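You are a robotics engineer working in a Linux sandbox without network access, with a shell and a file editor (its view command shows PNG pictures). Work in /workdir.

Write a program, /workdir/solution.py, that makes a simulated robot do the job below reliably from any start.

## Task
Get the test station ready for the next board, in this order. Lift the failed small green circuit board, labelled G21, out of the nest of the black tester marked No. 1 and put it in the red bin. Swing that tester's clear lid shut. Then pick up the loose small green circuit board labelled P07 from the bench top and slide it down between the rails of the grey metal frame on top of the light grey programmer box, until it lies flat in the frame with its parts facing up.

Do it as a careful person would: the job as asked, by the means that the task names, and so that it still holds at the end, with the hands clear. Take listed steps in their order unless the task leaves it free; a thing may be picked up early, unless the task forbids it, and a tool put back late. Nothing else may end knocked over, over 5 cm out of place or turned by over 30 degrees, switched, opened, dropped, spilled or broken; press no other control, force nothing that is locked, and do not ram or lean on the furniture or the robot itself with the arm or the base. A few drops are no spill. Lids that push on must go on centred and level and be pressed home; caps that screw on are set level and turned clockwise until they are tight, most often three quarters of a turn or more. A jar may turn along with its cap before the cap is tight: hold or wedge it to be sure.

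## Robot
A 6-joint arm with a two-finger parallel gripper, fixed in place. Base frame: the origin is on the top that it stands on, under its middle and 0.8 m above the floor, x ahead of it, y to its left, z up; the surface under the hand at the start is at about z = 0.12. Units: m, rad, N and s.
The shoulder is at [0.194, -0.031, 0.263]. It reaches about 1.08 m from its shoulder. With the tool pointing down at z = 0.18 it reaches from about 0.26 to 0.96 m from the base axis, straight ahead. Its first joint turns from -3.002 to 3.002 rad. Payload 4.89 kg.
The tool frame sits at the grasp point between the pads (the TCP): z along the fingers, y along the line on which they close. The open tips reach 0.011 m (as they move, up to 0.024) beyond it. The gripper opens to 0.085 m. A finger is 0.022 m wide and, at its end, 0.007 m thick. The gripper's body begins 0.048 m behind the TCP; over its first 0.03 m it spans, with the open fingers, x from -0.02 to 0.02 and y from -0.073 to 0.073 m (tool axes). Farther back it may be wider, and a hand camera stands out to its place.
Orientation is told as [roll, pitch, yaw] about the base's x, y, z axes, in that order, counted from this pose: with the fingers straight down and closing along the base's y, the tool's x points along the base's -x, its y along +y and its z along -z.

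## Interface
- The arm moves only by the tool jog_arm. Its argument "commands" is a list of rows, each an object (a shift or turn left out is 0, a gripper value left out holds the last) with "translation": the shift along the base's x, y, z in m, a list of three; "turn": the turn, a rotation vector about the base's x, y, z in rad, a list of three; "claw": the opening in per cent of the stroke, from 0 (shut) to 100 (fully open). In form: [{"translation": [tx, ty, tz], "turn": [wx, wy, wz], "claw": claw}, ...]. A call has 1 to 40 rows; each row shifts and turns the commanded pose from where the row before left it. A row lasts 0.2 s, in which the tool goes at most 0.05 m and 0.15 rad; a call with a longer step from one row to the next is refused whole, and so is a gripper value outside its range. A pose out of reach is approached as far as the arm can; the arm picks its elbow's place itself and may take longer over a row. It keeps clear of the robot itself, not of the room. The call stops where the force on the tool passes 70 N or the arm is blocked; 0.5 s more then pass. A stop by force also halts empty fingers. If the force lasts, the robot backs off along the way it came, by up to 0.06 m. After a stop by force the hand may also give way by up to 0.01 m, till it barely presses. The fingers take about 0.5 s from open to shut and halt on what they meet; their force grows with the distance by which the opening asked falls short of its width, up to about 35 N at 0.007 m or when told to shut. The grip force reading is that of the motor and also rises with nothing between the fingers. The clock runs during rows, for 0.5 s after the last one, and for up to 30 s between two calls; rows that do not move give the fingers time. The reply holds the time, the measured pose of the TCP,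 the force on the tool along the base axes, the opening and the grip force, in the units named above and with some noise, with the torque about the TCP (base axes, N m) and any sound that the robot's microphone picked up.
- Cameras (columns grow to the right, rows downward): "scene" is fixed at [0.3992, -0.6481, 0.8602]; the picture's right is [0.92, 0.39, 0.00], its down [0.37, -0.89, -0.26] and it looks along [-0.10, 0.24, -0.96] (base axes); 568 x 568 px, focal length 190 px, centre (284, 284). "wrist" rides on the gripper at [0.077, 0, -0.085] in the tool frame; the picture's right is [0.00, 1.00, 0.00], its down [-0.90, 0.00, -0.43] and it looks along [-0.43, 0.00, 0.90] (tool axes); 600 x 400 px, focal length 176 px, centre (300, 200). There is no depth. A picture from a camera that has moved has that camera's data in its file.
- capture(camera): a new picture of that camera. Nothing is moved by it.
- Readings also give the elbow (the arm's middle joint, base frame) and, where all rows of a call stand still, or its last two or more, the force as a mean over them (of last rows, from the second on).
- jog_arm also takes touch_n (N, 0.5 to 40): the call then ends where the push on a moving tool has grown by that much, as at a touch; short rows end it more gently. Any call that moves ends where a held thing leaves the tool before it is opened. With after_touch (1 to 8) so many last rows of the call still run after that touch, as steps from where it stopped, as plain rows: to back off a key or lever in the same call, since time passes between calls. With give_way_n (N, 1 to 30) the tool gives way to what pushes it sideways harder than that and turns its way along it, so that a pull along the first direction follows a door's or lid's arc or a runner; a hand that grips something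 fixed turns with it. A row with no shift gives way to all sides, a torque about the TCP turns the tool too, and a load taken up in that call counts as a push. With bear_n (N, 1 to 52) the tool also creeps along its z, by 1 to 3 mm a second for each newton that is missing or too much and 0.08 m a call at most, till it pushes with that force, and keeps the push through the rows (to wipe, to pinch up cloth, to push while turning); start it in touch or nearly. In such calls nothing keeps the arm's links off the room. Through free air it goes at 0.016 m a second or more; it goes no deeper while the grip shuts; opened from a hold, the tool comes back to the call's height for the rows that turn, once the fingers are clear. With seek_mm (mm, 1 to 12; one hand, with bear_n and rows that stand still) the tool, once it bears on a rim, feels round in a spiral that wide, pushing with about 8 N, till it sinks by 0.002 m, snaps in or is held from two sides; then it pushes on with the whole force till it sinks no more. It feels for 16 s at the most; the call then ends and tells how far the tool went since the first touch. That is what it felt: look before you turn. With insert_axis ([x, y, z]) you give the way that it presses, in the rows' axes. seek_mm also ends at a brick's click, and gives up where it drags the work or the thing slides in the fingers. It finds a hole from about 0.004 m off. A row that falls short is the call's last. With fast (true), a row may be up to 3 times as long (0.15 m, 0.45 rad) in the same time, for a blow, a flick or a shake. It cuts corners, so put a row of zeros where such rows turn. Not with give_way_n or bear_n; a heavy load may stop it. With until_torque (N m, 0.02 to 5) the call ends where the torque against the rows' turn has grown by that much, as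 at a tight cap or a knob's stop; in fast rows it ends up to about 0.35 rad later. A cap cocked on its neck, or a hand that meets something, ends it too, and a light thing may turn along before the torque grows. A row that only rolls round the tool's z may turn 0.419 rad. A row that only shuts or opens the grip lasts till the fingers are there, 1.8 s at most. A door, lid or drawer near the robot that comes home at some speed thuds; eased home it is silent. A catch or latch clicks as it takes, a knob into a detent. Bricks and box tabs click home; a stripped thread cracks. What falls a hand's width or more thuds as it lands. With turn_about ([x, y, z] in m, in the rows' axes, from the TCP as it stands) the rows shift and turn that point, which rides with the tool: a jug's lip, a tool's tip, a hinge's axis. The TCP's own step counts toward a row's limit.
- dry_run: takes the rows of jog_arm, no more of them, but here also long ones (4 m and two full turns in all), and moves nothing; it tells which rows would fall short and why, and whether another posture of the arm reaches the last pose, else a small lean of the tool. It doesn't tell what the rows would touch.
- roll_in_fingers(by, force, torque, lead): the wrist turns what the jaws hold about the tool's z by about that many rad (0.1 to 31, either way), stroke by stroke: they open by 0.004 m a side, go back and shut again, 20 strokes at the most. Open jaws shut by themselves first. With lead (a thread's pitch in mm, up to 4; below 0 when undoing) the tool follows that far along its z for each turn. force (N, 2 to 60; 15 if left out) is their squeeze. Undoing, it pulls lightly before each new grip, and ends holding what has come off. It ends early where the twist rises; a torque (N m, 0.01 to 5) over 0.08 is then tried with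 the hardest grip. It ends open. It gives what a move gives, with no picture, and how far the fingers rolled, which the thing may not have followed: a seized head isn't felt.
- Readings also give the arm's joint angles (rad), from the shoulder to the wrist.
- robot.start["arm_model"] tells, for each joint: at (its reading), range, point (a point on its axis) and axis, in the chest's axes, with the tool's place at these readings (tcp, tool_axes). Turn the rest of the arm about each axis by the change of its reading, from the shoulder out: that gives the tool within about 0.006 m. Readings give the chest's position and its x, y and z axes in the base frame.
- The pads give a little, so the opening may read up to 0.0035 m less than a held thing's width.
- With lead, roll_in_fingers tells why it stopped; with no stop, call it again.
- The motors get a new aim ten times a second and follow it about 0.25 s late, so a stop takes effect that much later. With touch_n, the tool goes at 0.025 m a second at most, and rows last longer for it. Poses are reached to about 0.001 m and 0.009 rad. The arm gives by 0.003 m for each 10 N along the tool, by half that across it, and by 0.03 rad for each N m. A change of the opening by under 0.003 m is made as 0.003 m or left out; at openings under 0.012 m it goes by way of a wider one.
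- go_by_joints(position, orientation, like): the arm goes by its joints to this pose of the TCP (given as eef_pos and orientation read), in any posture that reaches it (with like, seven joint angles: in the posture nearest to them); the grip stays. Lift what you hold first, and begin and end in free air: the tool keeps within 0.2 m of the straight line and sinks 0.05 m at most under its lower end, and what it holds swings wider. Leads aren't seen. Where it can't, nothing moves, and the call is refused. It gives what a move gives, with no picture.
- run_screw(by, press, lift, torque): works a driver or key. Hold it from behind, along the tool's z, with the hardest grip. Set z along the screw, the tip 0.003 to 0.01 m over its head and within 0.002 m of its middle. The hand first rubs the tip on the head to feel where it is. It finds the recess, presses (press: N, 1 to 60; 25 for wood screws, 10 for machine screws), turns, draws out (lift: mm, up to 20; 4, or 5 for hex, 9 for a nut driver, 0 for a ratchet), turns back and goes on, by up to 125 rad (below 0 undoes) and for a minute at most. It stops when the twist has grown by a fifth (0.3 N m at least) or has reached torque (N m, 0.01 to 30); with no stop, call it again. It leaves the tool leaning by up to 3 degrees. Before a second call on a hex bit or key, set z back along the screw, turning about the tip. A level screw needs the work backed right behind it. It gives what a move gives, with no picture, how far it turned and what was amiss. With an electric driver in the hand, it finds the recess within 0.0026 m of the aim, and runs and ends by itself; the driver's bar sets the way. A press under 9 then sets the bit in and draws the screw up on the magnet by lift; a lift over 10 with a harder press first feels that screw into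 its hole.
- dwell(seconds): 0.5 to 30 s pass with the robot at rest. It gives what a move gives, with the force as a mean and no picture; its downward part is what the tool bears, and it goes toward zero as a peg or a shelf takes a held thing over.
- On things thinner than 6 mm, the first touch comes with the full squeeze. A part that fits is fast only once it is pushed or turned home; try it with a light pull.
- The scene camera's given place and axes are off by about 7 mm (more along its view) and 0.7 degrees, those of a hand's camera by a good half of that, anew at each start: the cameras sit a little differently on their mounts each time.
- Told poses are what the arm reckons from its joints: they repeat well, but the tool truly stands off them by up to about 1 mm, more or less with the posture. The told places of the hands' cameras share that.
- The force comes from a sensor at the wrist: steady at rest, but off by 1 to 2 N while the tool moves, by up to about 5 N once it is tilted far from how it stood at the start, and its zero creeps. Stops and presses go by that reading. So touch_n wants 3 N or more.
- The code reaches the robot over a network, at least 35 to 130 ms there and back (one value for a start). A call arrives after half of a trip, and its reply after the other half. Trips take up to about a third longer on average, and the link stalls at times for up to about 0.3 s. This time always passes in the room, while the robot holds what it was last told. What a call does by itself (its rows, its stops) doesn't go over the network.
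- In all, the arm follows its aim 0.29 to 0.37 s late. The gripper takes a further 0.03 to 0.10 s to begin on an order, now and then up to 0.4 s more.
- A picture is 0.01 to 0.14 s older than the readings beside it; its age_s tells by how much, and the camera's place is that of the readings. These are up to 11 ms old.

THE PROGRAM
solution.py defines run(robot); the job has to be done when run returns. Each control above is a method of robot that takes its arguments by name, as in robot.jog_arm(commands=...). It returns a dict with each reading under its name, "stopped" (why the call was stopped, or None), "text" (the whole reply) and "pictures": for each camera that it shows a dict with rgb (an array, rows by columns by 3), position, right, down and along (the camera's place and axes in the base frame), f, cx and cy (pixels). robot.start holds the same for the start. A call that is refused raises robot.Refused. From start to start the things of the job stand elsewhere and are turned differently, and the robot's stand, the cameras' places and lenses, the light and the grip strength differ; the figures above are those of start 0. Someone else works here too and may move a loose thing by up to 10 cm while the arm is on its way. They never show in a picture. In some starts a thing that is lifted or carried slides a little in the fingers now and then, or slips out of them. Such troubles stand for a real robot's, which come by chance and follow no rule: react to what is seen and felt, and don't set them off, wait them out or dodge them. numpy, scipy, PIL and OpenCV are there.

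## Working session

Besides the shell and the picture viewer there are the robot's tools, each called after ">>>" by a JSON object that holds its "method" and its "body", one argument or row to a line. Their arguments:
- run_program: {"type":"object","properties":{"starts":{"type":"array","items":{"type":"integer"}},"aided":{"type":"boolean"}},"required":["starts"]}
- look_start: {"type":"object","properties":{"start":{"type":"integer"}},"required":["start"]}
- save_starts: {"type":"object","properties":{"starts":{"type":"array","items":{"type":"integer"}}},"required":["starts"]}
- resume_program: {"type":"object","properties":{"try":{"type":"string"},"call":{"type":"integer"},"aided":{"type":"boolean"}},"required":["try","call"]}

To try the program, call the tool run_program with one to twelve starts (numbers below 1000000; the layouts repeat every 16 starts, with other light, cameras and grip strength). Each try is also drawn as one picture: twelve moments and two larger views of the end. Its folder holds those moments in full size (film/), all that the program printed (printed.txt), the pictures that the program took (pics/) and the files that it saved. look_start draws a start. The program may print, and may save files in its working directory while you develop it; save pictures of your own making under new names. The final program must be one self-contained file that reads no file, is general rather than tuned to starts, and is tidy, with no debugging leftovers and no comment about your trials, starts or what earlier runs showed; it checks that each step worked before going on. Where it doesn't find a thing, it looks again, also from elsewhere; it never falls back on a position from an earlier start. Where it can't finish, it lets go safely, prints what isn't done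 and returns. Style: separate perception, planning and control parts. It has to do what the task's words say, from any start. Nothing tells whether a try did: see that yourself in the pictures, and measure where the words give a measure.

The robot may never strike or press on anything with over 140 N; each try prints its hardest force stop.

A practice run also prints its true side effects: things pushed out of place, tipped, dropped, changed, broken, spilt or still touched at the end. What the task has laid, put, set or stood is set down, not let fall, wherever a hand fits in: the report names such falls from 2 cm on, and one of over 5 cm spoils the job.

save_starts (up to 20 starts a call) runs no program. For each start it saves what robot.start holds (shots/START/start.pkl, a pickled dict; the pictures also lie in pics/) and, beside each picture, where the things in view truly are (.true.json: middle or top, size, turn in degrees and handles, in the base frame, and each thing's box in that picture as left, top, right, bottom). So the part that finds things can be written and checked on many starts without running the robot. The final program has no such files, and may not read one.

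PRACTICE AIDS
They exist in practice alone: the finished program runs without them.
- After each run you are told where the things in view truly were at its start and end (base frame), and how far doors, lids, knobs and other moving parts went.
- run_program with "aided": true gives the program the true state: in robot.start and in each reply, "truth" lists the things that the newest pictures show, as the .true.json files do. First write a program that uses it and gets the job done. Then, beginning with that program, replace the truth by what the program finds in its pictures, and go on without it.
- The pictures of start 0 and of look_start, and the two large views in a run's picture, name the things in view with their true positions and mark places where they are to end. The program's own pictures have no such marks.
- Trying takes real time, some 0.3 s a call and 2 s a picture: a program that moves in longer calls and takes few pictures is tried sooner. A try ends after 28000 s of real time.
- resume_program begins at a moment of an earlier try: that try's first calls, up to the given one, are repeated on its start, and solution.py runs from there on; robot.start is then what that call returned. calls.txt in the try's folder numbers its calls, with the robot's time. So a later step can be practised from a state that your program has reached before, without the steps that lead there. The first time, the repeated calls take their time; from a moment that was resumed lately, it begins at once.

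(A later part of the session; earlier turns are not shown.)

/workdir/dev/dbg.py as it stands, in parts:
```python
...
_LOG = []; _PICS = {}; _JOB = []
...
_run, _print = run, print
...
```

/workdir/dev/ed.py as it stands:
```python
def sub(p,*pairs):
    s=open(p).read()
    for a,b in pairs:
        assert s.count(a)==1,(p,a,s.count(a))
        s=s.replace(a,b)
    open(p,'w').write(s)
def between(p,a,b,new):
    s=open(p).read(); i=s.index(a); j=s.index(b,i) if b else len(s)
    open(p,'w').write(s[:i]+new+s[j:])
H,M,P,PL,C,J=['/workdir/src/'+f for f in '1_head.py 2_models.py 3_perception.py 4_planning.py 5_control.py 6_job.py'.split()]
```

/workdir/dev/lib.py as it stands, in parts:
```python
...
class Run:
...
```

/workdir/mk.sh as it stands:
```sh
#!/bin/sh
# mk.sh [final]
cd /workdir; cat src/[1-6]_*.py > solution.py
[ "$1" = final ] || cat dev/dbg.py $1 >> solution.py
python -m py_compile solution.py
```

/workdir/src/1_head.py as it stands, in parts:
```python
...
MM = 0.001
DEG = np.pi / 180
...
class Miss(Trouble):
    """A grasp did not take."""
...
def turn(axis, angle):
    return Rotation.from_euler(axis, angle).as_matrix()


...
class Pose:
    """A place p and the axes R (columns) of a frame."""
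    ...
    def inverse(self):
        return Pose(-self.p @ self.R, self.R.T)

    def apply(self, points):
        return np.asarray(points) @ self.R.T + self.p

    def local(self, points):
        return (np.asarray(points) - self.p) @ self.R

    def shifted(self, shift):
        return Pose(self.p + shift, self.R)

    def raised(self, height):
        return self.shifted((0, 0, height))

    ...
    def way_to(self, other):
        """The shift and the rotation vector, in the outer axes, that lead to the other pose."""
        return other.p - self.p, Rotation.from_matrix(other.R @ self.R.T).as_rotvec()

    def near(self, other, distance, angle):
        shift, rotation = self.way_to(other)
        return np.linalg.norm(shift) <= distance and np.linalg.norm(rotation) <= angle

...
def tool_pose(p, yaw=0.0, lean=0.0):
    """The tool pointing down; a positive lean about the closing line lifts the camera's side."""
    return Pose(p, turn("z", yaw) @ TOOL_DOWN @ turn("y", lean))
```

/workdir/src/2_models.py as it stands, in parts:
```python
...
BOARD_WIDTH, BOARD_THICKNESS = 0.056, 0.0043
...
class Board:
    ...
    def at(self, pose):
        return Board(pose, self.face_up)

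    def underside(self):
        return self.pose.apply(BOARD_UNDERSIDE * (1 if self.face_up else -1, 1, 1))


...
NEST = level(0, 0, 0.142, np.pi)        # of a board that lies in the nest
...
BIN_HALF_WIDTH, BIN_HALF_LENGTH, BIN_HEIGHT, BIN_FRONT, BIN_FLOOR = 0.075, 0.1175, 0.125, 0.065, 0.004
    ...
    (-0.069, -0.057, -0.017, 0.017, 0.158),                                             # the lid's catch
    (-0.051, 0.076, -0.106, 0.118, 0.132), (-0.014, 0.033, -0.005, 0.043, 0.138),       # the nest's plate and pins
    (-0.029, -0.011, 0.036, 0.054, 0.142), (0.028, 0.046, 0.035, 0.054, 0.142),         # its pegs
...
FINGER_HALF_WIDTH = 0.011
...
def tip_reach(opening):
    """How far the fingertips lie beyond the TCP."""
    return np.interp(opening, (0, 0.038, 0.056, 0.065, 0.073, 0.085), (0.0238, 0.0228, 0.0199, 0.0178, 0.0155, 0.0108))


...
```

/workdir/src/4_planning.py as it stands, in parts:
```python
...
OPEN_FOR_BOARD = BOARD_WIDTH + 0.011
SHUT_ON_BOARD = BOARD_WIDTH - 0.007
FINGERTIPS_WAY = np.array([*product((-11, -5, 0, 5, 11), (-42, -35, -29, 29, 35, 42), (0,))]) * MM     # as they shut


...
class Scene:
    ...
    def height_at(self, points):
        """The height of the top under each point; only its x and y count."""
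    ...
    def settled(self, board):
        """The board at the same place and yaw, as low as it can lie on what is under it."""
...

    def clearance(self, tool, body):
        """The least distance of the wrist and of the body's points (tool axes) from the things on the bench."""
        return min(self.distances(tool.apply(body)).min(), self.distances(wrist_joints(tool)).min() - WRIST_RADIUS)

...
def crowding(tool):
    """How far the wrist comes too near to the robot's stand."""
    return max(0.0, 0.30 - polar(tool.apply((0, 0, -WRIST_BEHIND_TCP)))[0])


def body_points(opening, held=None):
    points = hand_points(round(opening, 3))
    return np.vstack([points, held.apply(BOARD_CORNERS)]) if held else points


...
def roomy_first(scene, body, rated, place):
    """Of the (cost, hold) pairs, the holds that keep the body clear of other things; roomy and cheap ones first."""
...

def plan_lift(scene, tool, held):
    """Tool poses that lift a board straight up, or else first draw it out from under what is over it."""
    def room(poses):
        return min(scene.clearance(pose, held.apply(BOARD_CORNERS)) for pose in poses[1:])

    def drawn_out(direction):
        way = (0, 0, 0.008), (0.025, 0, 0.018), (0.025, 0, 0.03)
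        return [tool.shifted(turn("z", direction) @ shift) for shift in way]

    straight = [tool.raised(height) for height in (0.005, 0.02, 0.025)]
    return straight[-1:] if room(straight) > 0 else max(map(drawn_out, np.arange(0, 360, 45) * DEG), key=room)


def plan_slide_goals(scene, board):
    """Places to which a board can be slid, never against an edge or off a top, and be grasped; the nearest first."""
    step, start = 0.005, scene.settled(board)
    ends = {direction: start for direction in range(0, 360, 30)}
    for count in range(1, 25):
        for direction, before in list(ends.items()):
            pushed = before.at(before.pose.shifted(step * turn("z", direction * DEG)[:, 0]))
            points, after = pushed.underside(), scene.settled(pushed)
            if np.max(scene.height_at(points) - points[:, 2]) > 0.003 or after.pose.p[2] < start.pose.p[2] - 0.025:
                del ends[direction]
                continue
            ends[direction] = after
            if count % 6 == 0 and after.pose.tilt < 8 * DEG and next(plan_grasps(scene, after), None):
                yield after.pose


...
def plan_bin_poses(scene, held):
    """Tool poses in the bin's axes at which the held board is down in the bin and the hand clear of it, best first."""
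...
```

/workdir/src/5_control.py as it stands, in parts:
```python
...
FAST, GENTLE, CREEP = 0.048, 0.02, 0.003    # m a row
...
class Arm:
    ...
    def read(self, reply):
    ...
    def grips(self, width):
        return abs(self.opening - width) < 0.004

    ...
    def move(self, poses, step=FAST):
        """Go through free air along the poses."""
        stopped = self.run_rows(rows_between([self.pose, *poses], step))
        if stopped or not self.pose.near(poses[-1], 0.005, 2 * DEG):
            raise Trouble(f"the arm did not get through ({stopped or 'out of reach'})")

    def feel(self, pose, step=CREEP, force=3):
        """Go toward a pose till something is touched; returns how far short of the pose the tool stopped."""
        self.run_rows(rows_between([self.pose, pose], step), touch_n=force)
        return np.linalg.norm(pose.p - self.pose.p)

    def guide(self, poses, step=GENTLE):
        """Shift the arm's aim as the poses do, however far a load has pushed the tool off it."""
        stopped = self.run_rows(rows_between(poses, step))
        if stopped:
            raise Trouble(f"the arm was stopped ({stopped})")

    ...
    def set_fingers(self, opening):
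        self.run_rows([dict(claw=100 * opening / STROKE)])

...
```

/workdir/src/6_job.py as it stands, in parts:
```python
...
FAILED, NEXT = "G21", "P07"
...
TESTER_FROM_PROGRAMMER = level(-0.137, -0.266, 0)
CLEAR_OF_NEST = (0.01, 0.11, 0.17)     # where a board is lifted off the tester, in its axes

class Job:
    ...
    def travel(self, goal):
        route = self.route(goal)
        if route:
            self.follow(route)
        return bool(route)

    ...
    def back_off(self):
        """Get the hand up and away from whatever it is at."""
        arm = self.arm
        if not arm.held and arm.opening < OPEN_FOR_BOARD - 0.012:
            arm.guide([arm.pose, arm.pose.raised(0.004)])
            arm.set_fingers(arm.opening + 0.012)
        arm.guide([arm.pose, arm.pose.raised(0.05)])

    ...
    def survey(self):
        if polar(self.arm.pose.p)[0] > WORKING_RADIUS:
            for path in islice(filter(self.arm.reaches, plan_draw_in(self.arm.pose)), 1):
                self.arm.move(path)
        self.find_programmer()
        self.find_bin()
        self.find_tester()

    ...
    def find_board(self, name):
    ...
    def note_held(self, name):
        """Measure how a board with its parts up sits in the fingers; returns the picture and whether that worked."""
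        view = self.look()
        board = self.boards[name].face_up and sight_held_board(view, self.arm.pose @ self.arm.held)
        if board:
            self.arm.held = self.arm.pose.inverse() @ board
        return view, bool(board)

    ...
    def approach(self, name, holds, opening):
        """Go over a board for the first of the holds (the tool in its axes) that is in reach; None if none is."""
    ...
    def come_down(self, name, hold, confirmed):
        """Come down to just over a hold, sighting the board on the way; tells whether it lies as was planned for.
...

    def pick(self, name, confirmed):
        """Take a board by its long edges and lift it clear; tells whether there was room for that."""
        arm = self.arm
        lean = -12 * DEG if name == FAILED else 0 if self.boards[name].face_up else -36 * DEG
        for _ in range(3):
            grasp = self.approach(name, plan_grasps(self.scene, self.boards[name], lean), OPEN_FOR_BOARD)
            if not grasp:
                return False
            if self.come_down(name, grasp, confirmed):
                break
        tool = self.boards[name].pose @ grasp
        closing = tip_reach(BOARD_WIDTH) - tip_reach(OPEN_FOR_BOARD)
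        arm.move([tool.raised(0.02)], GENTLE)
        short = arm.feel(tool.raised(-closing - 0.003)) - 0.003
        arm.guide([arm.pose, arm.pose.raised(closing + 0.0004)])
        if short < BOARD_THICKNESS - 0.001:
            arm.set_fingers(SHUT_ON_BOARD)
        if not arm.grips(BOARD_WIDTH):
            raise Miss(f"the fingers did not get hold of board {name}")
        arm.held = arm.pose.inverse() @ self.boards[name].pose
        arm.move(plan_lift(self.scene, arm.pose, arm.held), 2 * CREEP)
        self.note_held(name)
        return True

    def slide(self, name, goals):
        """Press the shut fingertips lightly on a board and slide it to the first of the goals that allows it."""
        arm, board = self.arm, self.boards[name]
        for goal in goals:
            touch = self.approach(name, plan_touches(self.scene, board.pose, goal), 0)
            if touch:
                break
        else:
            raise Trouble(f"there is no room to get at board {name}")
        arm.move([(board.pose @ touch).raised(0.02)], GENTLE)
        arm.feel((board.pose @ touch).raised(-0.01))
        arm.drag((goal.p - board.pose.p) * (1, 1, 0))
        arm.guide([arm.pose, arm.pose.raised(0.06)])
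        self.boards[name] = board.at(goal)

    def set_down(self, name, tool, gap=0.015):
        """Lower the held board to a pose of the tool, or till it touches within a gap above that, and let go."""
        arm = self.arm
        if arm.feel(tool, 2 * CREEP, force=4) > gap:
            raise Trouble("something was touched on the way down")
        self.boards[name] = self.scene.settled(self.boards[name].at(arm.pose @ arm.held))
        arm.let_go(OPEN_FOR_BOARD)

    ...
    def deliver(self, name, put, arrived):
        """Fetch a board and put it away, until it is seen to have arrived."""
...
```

>>> {"method": "resume_program", "body": {
  "try": "029_start62",
  "call": 41
}}

```text
start 62: the program ran to its end; ended at 56 s after 1 calls; force stops 0; side effects: circuit board was let fall 3 cm into its place; picture: runs/037_start62/film.png
truly, at the start (base frame, m): circuit board middle [0.114, -0.728, 0.147], turned 180.0 degrees; reject bin middle [0.477, 0.068, 0.063], turned 118.0 degrees; far tester lid middle [0.3, -0.727, 0.202], turned to 128.0 degrees (shut 0.0, open 128.0); circuit board middle [0.37, -0.206, 0.005], turned 180.0 degrees; programmer nest top [0.251, -0.462, 0.204], turned -90.0 degrees
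truly, at the end (base frame, m): circuit board middle [0.127, -0.637, 0.142], turned 175.0 degrees; reject bin middle [0.477, 0.068, 0.063], turned 118.0 degrees; far tester lid middle [0.3, -0.727, 0.202], turned to 128.0 degrees (shut 0.0, open 128.0); circuit board middle [0.37, -0.206, 0.005], turned 180.0 degrees; programmer nest top [0.251, -0.462, 0.204], turned -90.0 degrees; far tester probe nest middle [0.125, -0.716, 0.129], slid to -0.0 (shut 0.0, open 0.004); far tester power switch middle [-0.024, -0.763, 0.136], turned to 90.0 degrees (shut 0.0, open 90.0); far tester start button middle [-0.088, -0.772, 0.131], slid to -0.0 (shut 0.0, open 0.004); far tester reset button middle [-0.088, -0.818, 0.131], slid to -0.0 (shut 0.0, open 0.004); thing middle [0.4, -0.722, 0.045], turned -180.0 degrees; tray clamp pad middle [0.232, -0.901, 0.439], slid to -0.0 (shut 0.0, open 0.02); turner head middle [-0.274, -0.566, 0.154], turned to 0.0 degrees (shut 0.0, open 180.0); turner jaw middle [-0.291, -0.517, 0.155], slid to -0.0 (shut 0.0, open 0.009)
truly, parts that move: far tester lid turns from 0 (shut) to 128 (open) degrees: 128 at the start, 128 to 128 on the way, 128 at the end; tray clamp pad slides from 0 (shut) to 20 (open) mm: -0 at the start, -0 to -0 on the way, -0 at the end; far tester probe nest slides from 0 (shut) to 4 (open) mm: -0 at the start, -0 to -0 on the way, -0 at the end; programmer power switch turns from 0 (shut) to 90 (open) degrees: 90 at the start, 90 to 90 on the way, 90 at the end; far tester power switch turns from 0 (shut) to 90 (open) degrees: 90 at the start, 90 to 90 on the way, 90 at the end; near tester lid turns from 0 (shut) to 128 (open) degrees: 128 at the start, 128 to 128 on the way, 128 at the end; near tester probe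 nest slides from 0 (shut) to 4 (open) mm: -0 at the start, -0 to -0 on the way, -0 at the end; far tester start button slides from 0 (shut) to 4 (open) mm: -0 at the start, -0 to -0 on the way, -0 at the end
[0.125, -0.6175, 0.1796] 0.0493
```

>>> {"method": "resume_program", "body": {
  "try": "017_start8",
  "call": 111,
  "aided": true
}}

```text
start 8: the program ran to its end; ended at 171 s after 1 calls; force stops 1, the hardest at 70 N; side effects: none; picture: runs/038_start8/film.png
truly, at the start (base frame, m): circuit board middle [0.114, -0.728, 0.147], turned 180.0 degrees; reject bin middle [0.296, 0.084, 0.063], turned -179.0 degrees; far tester lid middle [0.3, -0.727, 0.202], turned to 128.0 degrees (shut 0.0, open 128.0); circuit board middle [0.366, -0.185, 0.005], turned 46.0 degrees; programmer nest top [0.251, -0.462, 0.204], turned -90.0 degrees
truly, at the end (base frame, m): circuit board middle [0.294, 0.104, 0.009], turned -89.0 degrees; reject bin middle [0.296, 0.084, 0.063], turned -179.0 degrees; far tester lid middle [0.134, -0.727, 0.169], turned to -0.0 degrees (shut 0.0, open 128.0); circuit board middle [0.253, -0.46, 0.209], turned -90.0 degrees; programmer nest top [0.251, -0.462, 0.204], turned -90.0 degrees; tray clamp pad middle [0.232, -0.901, 0.439], slid to -0.0 (shut 0.0, open 0.02); far tester probe nest middle [0.125, -0.716, 0.129], slid to -0.0 (shut 0.0, open 0.004)
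truly, parts that move: far tester lid turns from 0 (shut) to 128 (open) degrees: 128 at the start, -0 to 128 on the way, -0 at the end; programmer power switch turns from 0 (shut) to 90 (open) degrees: 90 at the start, 90 to 90 on the way, 90 at the end; far tester probe nest slides from 0 (shut) to 4 (open) mm: -0 at the start, -0 to -0 on the way, -0 at the end; far tester power switch turns from 0 (shut) to 90 (open) degrees: 90 at the start, 90 to 90 on the way, 90 at the end; tray clamp pad slides from 0 (shut) to 20 (open) mm: -0 at the start, -0 to -0 on the way, -0 at the end
[0.1999, -0.5503, 0.4705] 0.0488
```

```bash
cd /workdir; cat > dev/grip.py <<'E'
class _Stop(BaseException): pass
_V = [(-12, -16, 0), (0, -16, 1), (12, -5, 5), (-12, -3, 0), (-12, -3, 4.5)]
_cur = dict(v=None, home=None)
_pg = plan_grasps
def plan_grasps(scene, board, best_lean=0.0):
    if _cur['v'] and board.pose.near(_cur['home'], 0.006, 5 * DEG):
        lean, along, extra = _cur['v']; lean *= DEG
        tips = Pose((0, along * MM, FINGER_HALF_WIDTH * abs(np.sin(lean)) - extra * MM)) @ tool_pose((0, 0, 0), np.pi / 2, lean)
        return iter([tips @ Pose((0, 0, -tip_reach(BOARD_WIDTH)))])
    return _pg(scene, board, best_lean)
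def print(*a): _LOG.append('PRINT ' + ' '.join(map(str, a)))
def _run(robot):
    j = Job(robot); a = j.arm; j.survey(); name = FAILED
    home = _cur['home'] = j.find_board(name).pose
    out = {v: [] for v in _V}
    def put_home():
        if not j.boards[name].face_up: raise _Stop()
        tool = home @ a.held.inverse()
        if not j.travel(tool.raised(0.02)): raise _Stop()
        j.set_down(name, tool.raised(-0.001)); a.guide([a.pose, a.pose.raised(0.05)])
    try:
        for c in range(30):
            v = _cur['v'] = _V[c % len(_V)]; seg = 0; _LOG.append(f'CYCLE {c} {v}')
            if robot.n > 1100: break
            try:
                j.find_board(name); j.pick(name, False); h0 = a.held; p = a.pose
                depth = (a.pose @ h0).local(a.pose.apply([(s * FINGER_HALF_WIDTH, 0, tip_reach(BOARD_WIDTH)) for s in (1, -1)]))[:, 2].min()
                for seg in (1, 2, 3, 4):
                    a.move([p.shifted((0, 0.02, 0.02)), p.shifted((0, -0.02, 0.0)), p.shifted((0, 0.02, 0.0)), p], 0.015)
                j.note_held(name); s, r = h0.way_to(a.held)
                ch = np.linalg.norm(s) / MM, np.linalg.norm(r) / DEG
                out[v].append(f'{-depth / MM:.0f}' + (f'({ch[0]:.0f}mm,{ch[1]:.0f}d)' if ch[0] > 1 or ch[1] > 2 else '.')); seg = 5
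                put_home()
            except Trouble as t:
                out[v].append(f'X{seg}' if isinstance(t, Slip) else str(t)[:12])
                if isinstance(t, Slip): j.boards[name] = j.scene.settled(j.boards[name].at(t.pose))
                j.back_off(); _cur['v'] = None
                j.deliver(name, put_home, lambda b: b.pose.near(home, 0.002, 2 * DEG))
    except (Trouble, _Stop) as t: _print('stop', t)
    for v in _V: _print(v, ' '.join(out[v]))
E
./mk.sh dev/grip.py
```

```text
(no output)
```

>>> {"method": "run_program", "body": {
  "starts": [62,67,37,30],
  "aided": true
}}

```text
start 62: the program ran to its end; ended at 1127 s after 986 calls; force stops 0; side effects: none; picture: runs/039_start62/film.png
truly, at the start (base frame, m): circuit board middle [0.114, -0.728, 0.147], turned 180.0 degrees; reject bin middle [0.477, 0.068, 0.063], turned 118.0 degrees; far tester lid middle [0.3, -0.727, 0.202], turned to 128.0 degrees (shut 0.0, open 128.0); circuit board middle [0.37, -0.206, 0.005], turned 180.0 degrees; programmer nest top [0.251, -0.462, 0.204], turned -90.0 degrees
truly, at the end (base frame, m): circuit board middle [0.114, -0.728, 0.147], turned -180.0 degrees; reject bin middle [0.477, 0.068, 0.063], turned 118.0 degrees; far tester lid middle [0.3, -0.727, 0.202], turned to 128.0 degrees (shut 0.0, open 128.0); circuit board middle [0.37, -0.206, 0.005], turned 180.0 degrees; programmer nest top [0.251, -0.462, 0.204], turned -90.0 degrees; far tester probe nest middle [0.125, -0.716, 0.129], slid to -0.0 (shut 0.0, open 0.004); far tester power switch middle [-0.024, -0.763, 0.136], turned to 90.0 degrees (shut 0.0, open 90.0); far tester start button middle [-0.088, -0.772, 0.131], slid to -0.0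 (shut 0.0, open 0.004); far tester reset button middle [-0.088, -0.818, 0.131], slid to -0.0 (shut 0.0, open 0.004); air shut-off lever middle [0.062, -0.993, 0.084], turned to 0.0 degrees (shut 0.0, open 90.0); tray clamp pad middle [0.232, -0.901, 0.439], slid to -0.0 (shut 0.0, open 0.02); thing middle [0.4, -0.722, 0.045], turned -180.0 degrees; circuit board middle [0.163, -1.048, 0.442], turned -180.0 degrees; circuit board middle [0.238, -1.047, 0.442], turned -179.0 degrees; turner head middle [-0.274, -0.566, 0.154], turned to 0.0 degrees (shut 0.0, open 180.0); circuit board middle [0.311, -1.048, 0.442], turned -179.0 degrees
truly, parts that move: far tester lid turns from 0 (shut) to 128 (open) degrees: 128 at the start, 128 to 128 on the way, 128 at the end; tray clamp pad slides from 0 (shut) to 20 (open) mm: -0 at the start, -0 to -0 on the way, -0 at the end; far tester probe nest slides from 0 (shut) to 4 (open) mm: -0 at the start, -0 to 4 on the way, -0 at the end; programmer power switch turns from 0 (shut) to 90 (open) degrees: 90 at the start, 90 to 90 on the way, 90 at the end; far tester power switch turns from 0 (shut) to 90 (open) degrees: 90 at the start, 90 to 90 on the way, 90 at the end; near tester lid turns from 0 (shut) to 128 (open) degrees: 128 at the start, 128 to 128 on the way, 128 at the end; near tester probe nest slides from 0 (shut) to 4 (open) mm: -0 at the start, -0 to -0 on the way, -0 at the end; far tester start button slides from 0 (shut) to 4 (open) mm: -0 at the start, -0 to -0 on the way, -0 at the end
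(-12, -16, 0) 3. X2 3. 2(2mm,3d) X0 X2
(0, -16, 1) X1 X3 3. X3 X2 4.
(12, -5, 5) the fingers  2. 1. X1 the fingers  the fingers 
(-12, -3, 0) X3 3. X4 X4 2. 3.
(-12, -3, 4.5) X3 X0 7. 4(3mm,4d) 2. 7(4mm,5d)

start 67: the program ran to its end; ended at 1047 s after 872 calls; force stops 0; side effects: none; picture: runs/039_start67/film.png
truly, at the start (base frame, m): circuit board middle [0.164, -0.778, 0.147], turned 180.0 degrees; reject bin middle [0.362, 0.022, 0.063], turned 132.0 degrees; far tester lid middle [0.35, -0.777, 0.202], turned to 128.0 degrees (shut 0.0, open 128.0); circuit board middle [0.405, -0.171, 0.005], turned 120.0 degrees; programmer nest top [0.301, -0.512, 0.204], turned -90.0 degrees
truly, at the end (base frame, m): circuit board middle [0.164, -0.779, 0.147], turned 180.0 degrees; reject bin middle [0.362, 0.022, 0.063], turned 132.0 degrees; far tester lid middle [0.35, -0.777, 0.202], turned to 128.0 degrees (shut 0.0, open 128.0); circuit board middle [0.405, -0.171, 0.005], turned 120.0 degrees; programmer nest top [0.301, -0.512, 0.204], turned -90.0 degrees; far tester probe nest middle [0.175, -0.766, 0.129], slid to -0.0 (shut 0.0, open 0.004); far tester power switch middle [0.026, -0.813, 0.136], turned to 90.0 degrees (shut 0.0, open 90.0); far tester start button middle [-0.038, -0.822, 0.131], slid to -0.0 (shut 0.0, open 0.004); far tester reset button middle [-0.038, -0.868, 0.131], slid to -0.0 (shut 0.0, open 0.004); air shut-off lever middle [0.112, -1.043, 0.084], turned to 0.0 degrees (shut 0.0, open 90.0); tray clamp pad middle [0.282, -0.951, 0.439], slid to -0.0 (shut 0.0, open 0.02); thing middle [0.45, -0.772, 0.045], turned -180.0 degrees; circuit board middle [0.213, -1.098, 0.442], turned -180.0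 degrees; circuit board middle [0.288, -1.097, 0.442], turned -179.0 degrees; circuit board middle [0.361, -1.098, 0.442], turned -179.0 degrees
truly, parts that move: far tester lid turns from 0 (shut) to 128 (open) degrees: 128 at the start, 128 to 128 on the way, 128 at the end; programmer power switch turns from 0 (shut) to 90 (open) degrees: 90 at the start, 90 to 90 on the way, 90 at the end; programmer write button slides from 0 (shut) to 4 (open) mm: -0 at the start, -0 to -0 on the way, -0 at the end; far tester probe nest slides from 0 (shut) to 4 (open) mm: -0 at the start, -0 to 1.6 on the way, -0 at the end; turner jaw switch turns from 0 (shut) to 90 (open) degrees: 0 at the start, 0 to 0 on the way, 0 at the end; far tester power switch turns from 0 (shut) to 90 (open) degrees: 90 at the start, 90 to 90 on the way, 90 at the end; tray clamp pad slides from 0 (shut) to 20 (open) mm: -0 at the start, -0 to -0 on the way, -0 at the end; near tester lid turns from 0 (shut) to 128 (open) degrees: 128 at the start, 128 to 128 on the way, 128 at the end
(-12, -16, 0) 3. 2. 2. 2. 2. X0
(0, -16, 1) 4. 4. 4. X4 X1 3.
(12, -5, 5) 5. X3 4. 4. 3(2mm,3d) 7.
(-12, -3, 0) X3 2(2mm,2d) 2. X1 X4 3.
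(-12, -3, 4.5) 4. 4. 4. 4. X2 4.

start 37: the program ran to its end; ended at 1036 s after 837 calls; force stops 0; side effects: none; picture: runs/039_start37/film.png
truly, at the start (base frame, m): circuit board middle [0.114, -0.728, 0.147], turned 180.0 degrees; reject bin middle [0.505, 0.144, 0.063], turned -11.0 degrees; far tester lid middle [0.3, -0.727, 0.202], turned to 128.0 degrees (shut 0.0, open 128.0); circuit board middle [0.378, -0.146, 0.005], turned 153.0 degrees; programmer nest top [0.251, -0.462, 0.204], turned -90.0 degrees; far tester probe nest middle [0.125, -0.716, 0.129], slid to -0.0 (shut 0.0, open 0.004); tray clamp pad middle [0.232, -0.901, 0.439], slid to -0.0 (shut 0.0, open 0.02); far tester power switch middle [-0.024, -0.763, 0.136], turned to 90.0 degrees (shut 0.0, open 90.0); far tester start button middle [-0.088, -0.772, 0.131], slid to -0.0 (shut 0.0, open 0.004)
truly, at the end (base frame, m): circuit board middle [0.114, -0.729, 0.147], turned 180.0 degrees; reject bin middle [0.505, 0.144, 0.063], turned -11.0 degrees; far tester lid middle [0.3, -0.727, 0.202], turned to 128.0 degrees (shut 0.0, open 128.0); circuit board middle [0.378, -0.146, 0.005], turned 153.0 degrees; programmer nest top [0.251, -0.462, 0.204], turned -90.0 degrees; far tester probe nest middle [0.125, -0.716, 0.129], slid to -0.0 (shut 0.0, open 0.004); far tester power switch middle [-0.024, -0.763, 0.136], turned to 90.0 degrees (shut 0.0, open 90.0); far tester start button middle [-0.088, -0.772, 0.131], slid to -0.0 (shut 0.0, open 0.004); far tester reset button middle [-0.088, -0.818, 0.131], slid to -0.0 (shut 0.0, open 0.004); air shut-off lever middle [0.062, -0.993, 0.084], turned to 0.0 degrees (shut 0.0, open 90.0); tray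 clamp pad middle [0.232, -0.901, 0.439], slid to -0.0 (shut 0.0, open 0.02); thing middle [0.4, -0.722, 0.045], turned -180.0 degrees; circuit board middle [0.163, -1.048, 0.442], turned -180.0 degrees; circuit board middle [0.238, -1.047, 0.442], turned -179.0 degrees; turner head middle [-0.274, -0.566, 0.154], turned to 0.0 degrees (shut 0.0, open 180.0); circuit board middle [0.311, -1.048, 0.442], turned -179.0 degrees
truly, parts that move: far tester lid turns from 0 (shut) to 128 (open) degrees: 128 at the start, 128 to 128 on the way, 128 at the end; far tester probe nest slides from 0 (shut) to 4 (open) mm: -0 at the start, -0 to 1.6 on the way, -0 at the end; tray clamp pad slides from 0 (shut) to 20 (open) mm: -0 at the start, -0 to -0 on the way, -0 at the end; far tester power switch turns from 0 (shut) to 90 (open) degrees: 90 at the start, 90 to 90 on the way, 90 at the end; far tester start button slides from 0 (shut) to 4 (open) mm: -0 at the start, -0 to -0 on the way, -0 at the end; programmer power switch turns from 0 (shut) to 90 (open) degrees: 90 at the start, 90 to 90 on the way, 90 at the end; near tester lid turns from 0 (shut) to 128 (open) degrees: 128 at the start, 128 to 128 on the way, 128 at the end; near tester probe nest slides from 0 (shut) to 4 (open) mm: -0 at the start, -0 to -0 on the way, -0 at the end
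(-12, -16, 0) 2. X2 X0 2. X5 2. 2.
(0, -16, 1) X1 2. 4. 3. 3(1mm,4d) 3(2mm,4d)
(12, -5, 5) 7(1mm,4d) 5. 5. 5(2mm,4d) 2. 4.
(-12, -3, 0) 2. 2. 2. X4 X3 2.
(-12, -3, 4.5) 5(3mm,4d) 5. 7(3mm,2d) 5. 5. 4.

start 30: the program ran to its end; ended at 1086 s after 881 calls; force stops 0; side effects: none; picture: runs/039_start30/film.png
truly, at the start (base frame, m): circuit board middle [0.114, -0.728, 0.147], turned 180.0 degrees; reject bin middle [0.477, 0.068, 0.063], turned 118.0 degrees; far tester lid middle [0.3, -0.727, 0.202], turned to 128.0 degrees (shut 0.0, open 128.0); circuit board middle [0.37, -0.206, 0.005], turned 180.0 degrees; programmer nest top [0.251, -0.462, 0.204], turned -90.0 degrees; programmer power switch middle [0.235, -0.266, 0.103], turned to 90.0 degrees (shut 0.0, open 90.0)
truly, at the end (base frame, m): circuit board middle [0.114, -0.728, 0.147], turned -180.0 degrees; reject bin middle [0.477, 0.068, 0.063], turned 118.0 degrees; far tester lid middle [0.3, -0.727, 0.202], turned to 128.0 degrees (shut 0.0, open 128.0); circuit board middle [0.37, -0.206, 0.005], turned 180.0 degrees; programmer nest top [0.251, -0.462, 0.204], turned -90.0 degrees; far tester probe nest middle [0.125, -0.716, 0.129], slid to -0.0 (shut 0.0, open 0.004); far tester power switch middle [-0.024, -0.763, 0.136], turned to 90.0 degrees (shut 0.0, open 90.0); far tester start button middle [-0.088, -0.772, 0.131], slid to -0.0 (shut 0.0, open 0.004); far tester reset button middle [-0.088, -0.818, 0.131], slid to -0.0 (shut 0.0, open 0.004); air shut-off lever middle [0.062, -0.993, 0.084], turned to 0.0 degrees (shut 0.0, open 90.0); thing middle [0.4, -0.722, 0.045], turned -180.0 degrees; circuit board middle [0.163, -1.048, 0.442], turned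 -180.0 degrees; circuit board middle [0.238, -1.047, 0.442], turned -179.0 degrees; turner head middle [-0.274, -0.566, 0.154], turned to 0.0 degrees (shut 0.0, open 180.0); circuit board middle [0.311, -1.048, 0.442], turned -179.0 degrees
truly, parts that move: far tester lid turns from 0 (shut) to 128 (open) degrees: 128 at the start, 128 to 128 on the way, 128 at the end; programmer power switch turns from 0 (shut) to 90 (open) degrees: 90 at the start, 90 to 90 on the way, 90 at the end; far tester probe nest slides from 0 (shut) to 4 (open) mm: -0 at the start, -0 to 1.7 on the way, -0 at the end; programmer write button slides from 0 (shut) to 4 (open) mm: -0 at the start, -0 to -0 on the way, -0 at the end; far tester power switch turns from 0 (shut) to 90 (open) degrees: 90 at the start, 90 to 90 on the way, 90 at the end; near tester lid turns from 0 (shut) to 128 (open) degrees: 128 at the start, 128 to 128 on the way, 128 at the end; near tester probe nest slides from 0 (shut) to 4 (open) mm: -0 at the start, -0 to -0 on the way, -0 at the end; far tester start button slides from 0 (shut) to 4 (open) mm: -0 at the start, -0 to -0 on the way, -0 at the end
(-12, -16, 0) 2. X1 X2 2. 2. 2.
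(0, -16, 1) 3(3mm,4d) 3(1mm,4d) X4 3. X1 X2
(12, -5, 5) X1 8(2mm,5d) 5. 7(1mm,3d) 7(1mm,2d) 8.
(-12, -3, 0) 2. X2 2. 3. X1 3.
(-12, -3, 4.5) 7(6mm,4d) 7. 5. X2 5. 5.
```

```bash
cd /workdir; rm -rf src_v2; cp -r src src_v2; cat > dev/e.py <<'E'
exec(open('/workdir/dev/ed.py').read())
sub(M,("(-0.014, 0.033, -0.005, 0.043, 0.138),       # the nest's plate and pins","(-0.014, 0.032, -0.005, 0.043, 0.138),       # the nest's plate and pins"))
sub(PL,('''    def clearance(self, tool, body):
''','''    def sunk(self, points):
        """How far the deepest of the points lies under a top; below 0 if all of them are free."""
        return np.max(self.height_at(points) - points[:, 2])

    def clearance(self, tool, body):
'''),
('''            points, after = pushed.underside(), scene.settled(pushed)
            if np.max(scene.height_at(points) - points[:, 2]) > 0.003 or after.pose.p[2] < start.pose.p[2] - 0.025:
''','''            after = scene.settled(pushed)
            if scene.sunk(pushed.underside()) > 0.003 or after.pose.p[2] < start.pose.p[2] - 0.025:
'''),
('''SHUT_ON_BOARD = BOARD_WIDTH - 0.007
''','''SHUT_ON_BOARD = BOARD_WIDTH - 0.007
ASIDE = 0.0045      # how far the shutting fingers may push a board
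'''))
between(PL,"def plan_grasps","def plan_lift",'''def plan_grasps(scene, board, best_lean=0.0, deepest=0.0):
    """Grasps by the long edges, as poses of the tool in a board's axes, the best first.

    The shut fingertips have to get about level with the board's underside. Where there is room they go deeper for a
    safer hold, if need be with the hand a little aside, so that they stay clear of what is under one edge."""
    pose, rated = board.pose, []
    across = np.arcsin(pose.R[2, 0])
    rolls = np.linspace(0, across, 3) if abs(across) > 3 * DEG else [0]
    asides = [x for x in (-ASIDE, ASIDE) if deepest and scene.sunk(board.underside() + x * pose.R[:, 0]) < 0.001]
    for side, lean, along, roll, aside in product((0, np.pi), np.arange(-36, 37, 6) * DEG, np.arange(-34, 3, 6) * MM,
                                                  rolls, [0, *asides]):
        low = BOARD_WIDTH / 2 * abs(np.sin(roll))
        tips = Pose((aside, along, FINGER_HALF_WIDTH * abs(np.sin(lean)) - low), turn("y", roll))
        tips = tips @ tool_pose((0, 0, 0), np.pi / 2 + side, lean)
        short = scene.sunk((pose @ tips).apply(FINGERTIPS_WAY))
        if short < BOARD_THICKNESS / 2:
            depth = np.clip(-short - 0.004, 0, deepest)
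            grasp = (tips @ Pose((0, 0, -tip_reach(BOARD_WIDTH)))).raised(-depth)
            awkward = abs(lean - best_lean) / (12 * DEG) + 0.2 * side + 50 * abs(along + 0.016) + 5 * abs(roll)
            shallow = 1500 * max(short, -0.002) - 400 * depth
            rated.append((awkward + shallow + 100 * abs(aside) + 100 * crowding(pose @ grasp), grasp))
    return roomy_first(scene, body_points(OPEN_FOR_BOARD), rated, lambda grasp: [(pose @ grasp).raised(0.02)])


''')
between(J,"    def pick(self","    def slide(self",'''    def pick(self, name, confirmed):
        """Take a board by its long edges and lift it clear; tells whether there was room for that."""
        arm = self.arm
        lean, deepest = FOR_THE_BIN if name == FAILED else FOR_THE_FRAME if self.boards[name].face_up else FOR_TURNING
        for _ in range(3):
            grasp = self.approach(name, plan_grasps(self.scene, self.boards[name], lean, deepest), OPEN_FOR_BOARD)
            if not grasp:
                return False
            if self.come_down(name, grasp, confirmed):
                break
        board = self.boards[name].pose
        aside = board.R[:, 0] * grasp.apply((0, 0, tip_reach(BOARD_WIDTH)))[0]
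        astride = (board @ grasp).shifted(-aside)
        closing = tip_reach(BOARD_WIDTH) - tip_reach(OPEN_FOR_BOARD)
        arm.move([astride.raised(0.02)], GENTLE)
        short = arm.feel(astride.raised(-closing - 0.003)) - 0.003
        arm.guide([arm.pose, arm.pose.shifted(aside).raised(closing + 0.0004)])
        if short < BOARD_THICKNESS - 0.001:
            arm.set_fingers(SHUT_ON_BOARD)
        if not arm.grips(BOARD_WIDTH):
            raise Miss(f"the fingers did not get hold of board {name}")
        arm.held = arm.pose.inverse() @ board.shifted(aside)
        arm.move(plan_lift(self.scene, arm.pose, arm.held), 2 * CREEP)
        self.note_held(name)
        return True

''')
sub(J,('''CLEAR_OF_NEST =''','''FOR_THE_BIN, FOR_THE_FRAME, FOR_TURNING = (-6 * DEG, 0.006), (0, 0), (-36 * DEG, 0)     # lean and depth of grasps
CLEAR_OF_NEST ='''))
E
python dev/e.py; cat > dev/t3.py <<'E'
exec(open('/workdir/dev/lib.py').read())
import os
runs=[os.path.basename(d) for d in sorted(glob.glob('/workdir/runs/029_*'))]+['026_start43','026_start49','026_start55','020_start27','020_start31']
for best in (-12,-6,0):
    print('lean',best)
    row=[]
    for d in runs:
        sc=Run(d).scene; b=Board(sc.tester@NEST); t=time.time()
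        g=next(plan_grasps(sc,b,best*DEG,0.006)); dt=time.time()-t
        tips=g.apply((0,0,tip_reach(BOARD_WIDTH)))
        held=(g.raised(-0.0026)).inverse()@Pose((tips[0],0,0))
        ps=list(islice(plan_bin_poses(sc,held),25))
        p=ps[0]; c=(p@held)
        row.append(f'{len(ps)}:{(c.p[2]-BIN_FLOOR)*1000:.0f}mm/{c.tilt/DEG:.0f}')
        if d==runs[0]: print(tips, 180-g.tilt/DEG, round(dt,2))
    print(' '.join(row))
E
python dev/t3.py
```

```text
lean -12
[-0.0045 -0.016  -0.0037] 12.000000000000028 0.13
25:18mm/24 25:18mm/24 25:18mm/24 25:18mm/24 25:18mm/24 25:18mm/24 25:18mm/24 25:18mm/24 25:18mm/24 25:18mm/24 25:18mm/24 25:18mm/24 25:19mm/22 25:18mm/24 25:18mm/24 25:18mm/24 25:18mm/24
lean -6
[-0.0045 -0.016  -0.0049] 6.000000000000085 0.12
25:14mm/18 25:14mm/18 25:14mm/18 25:14mm/18 25:14mm/18 25:14mm/18 25:17mm/22 25:14mm/18 25:14mm/18 25:14mm/18 25:14mm/18 25:14mm/18 25:18mm/20 25:14mm/18 25:14mm/18 25:14mm/18 25:14mm/18
lean 0
[-0.0045 -0.016  -0.006 ] 0.0 0.14
25:13mm/16 25:13mm/16 25:13mm/16 25:13mm/16 25:13mm/16 25:13mm/16 25:13mm/16 25:13mm/16 25:13mm/16 25:13mm/16 25:13mm/16 25:13mm/16 25:19mm/21 25:13mm/16 25:13mm/16 25:13mm/16 25:13mm/16
```

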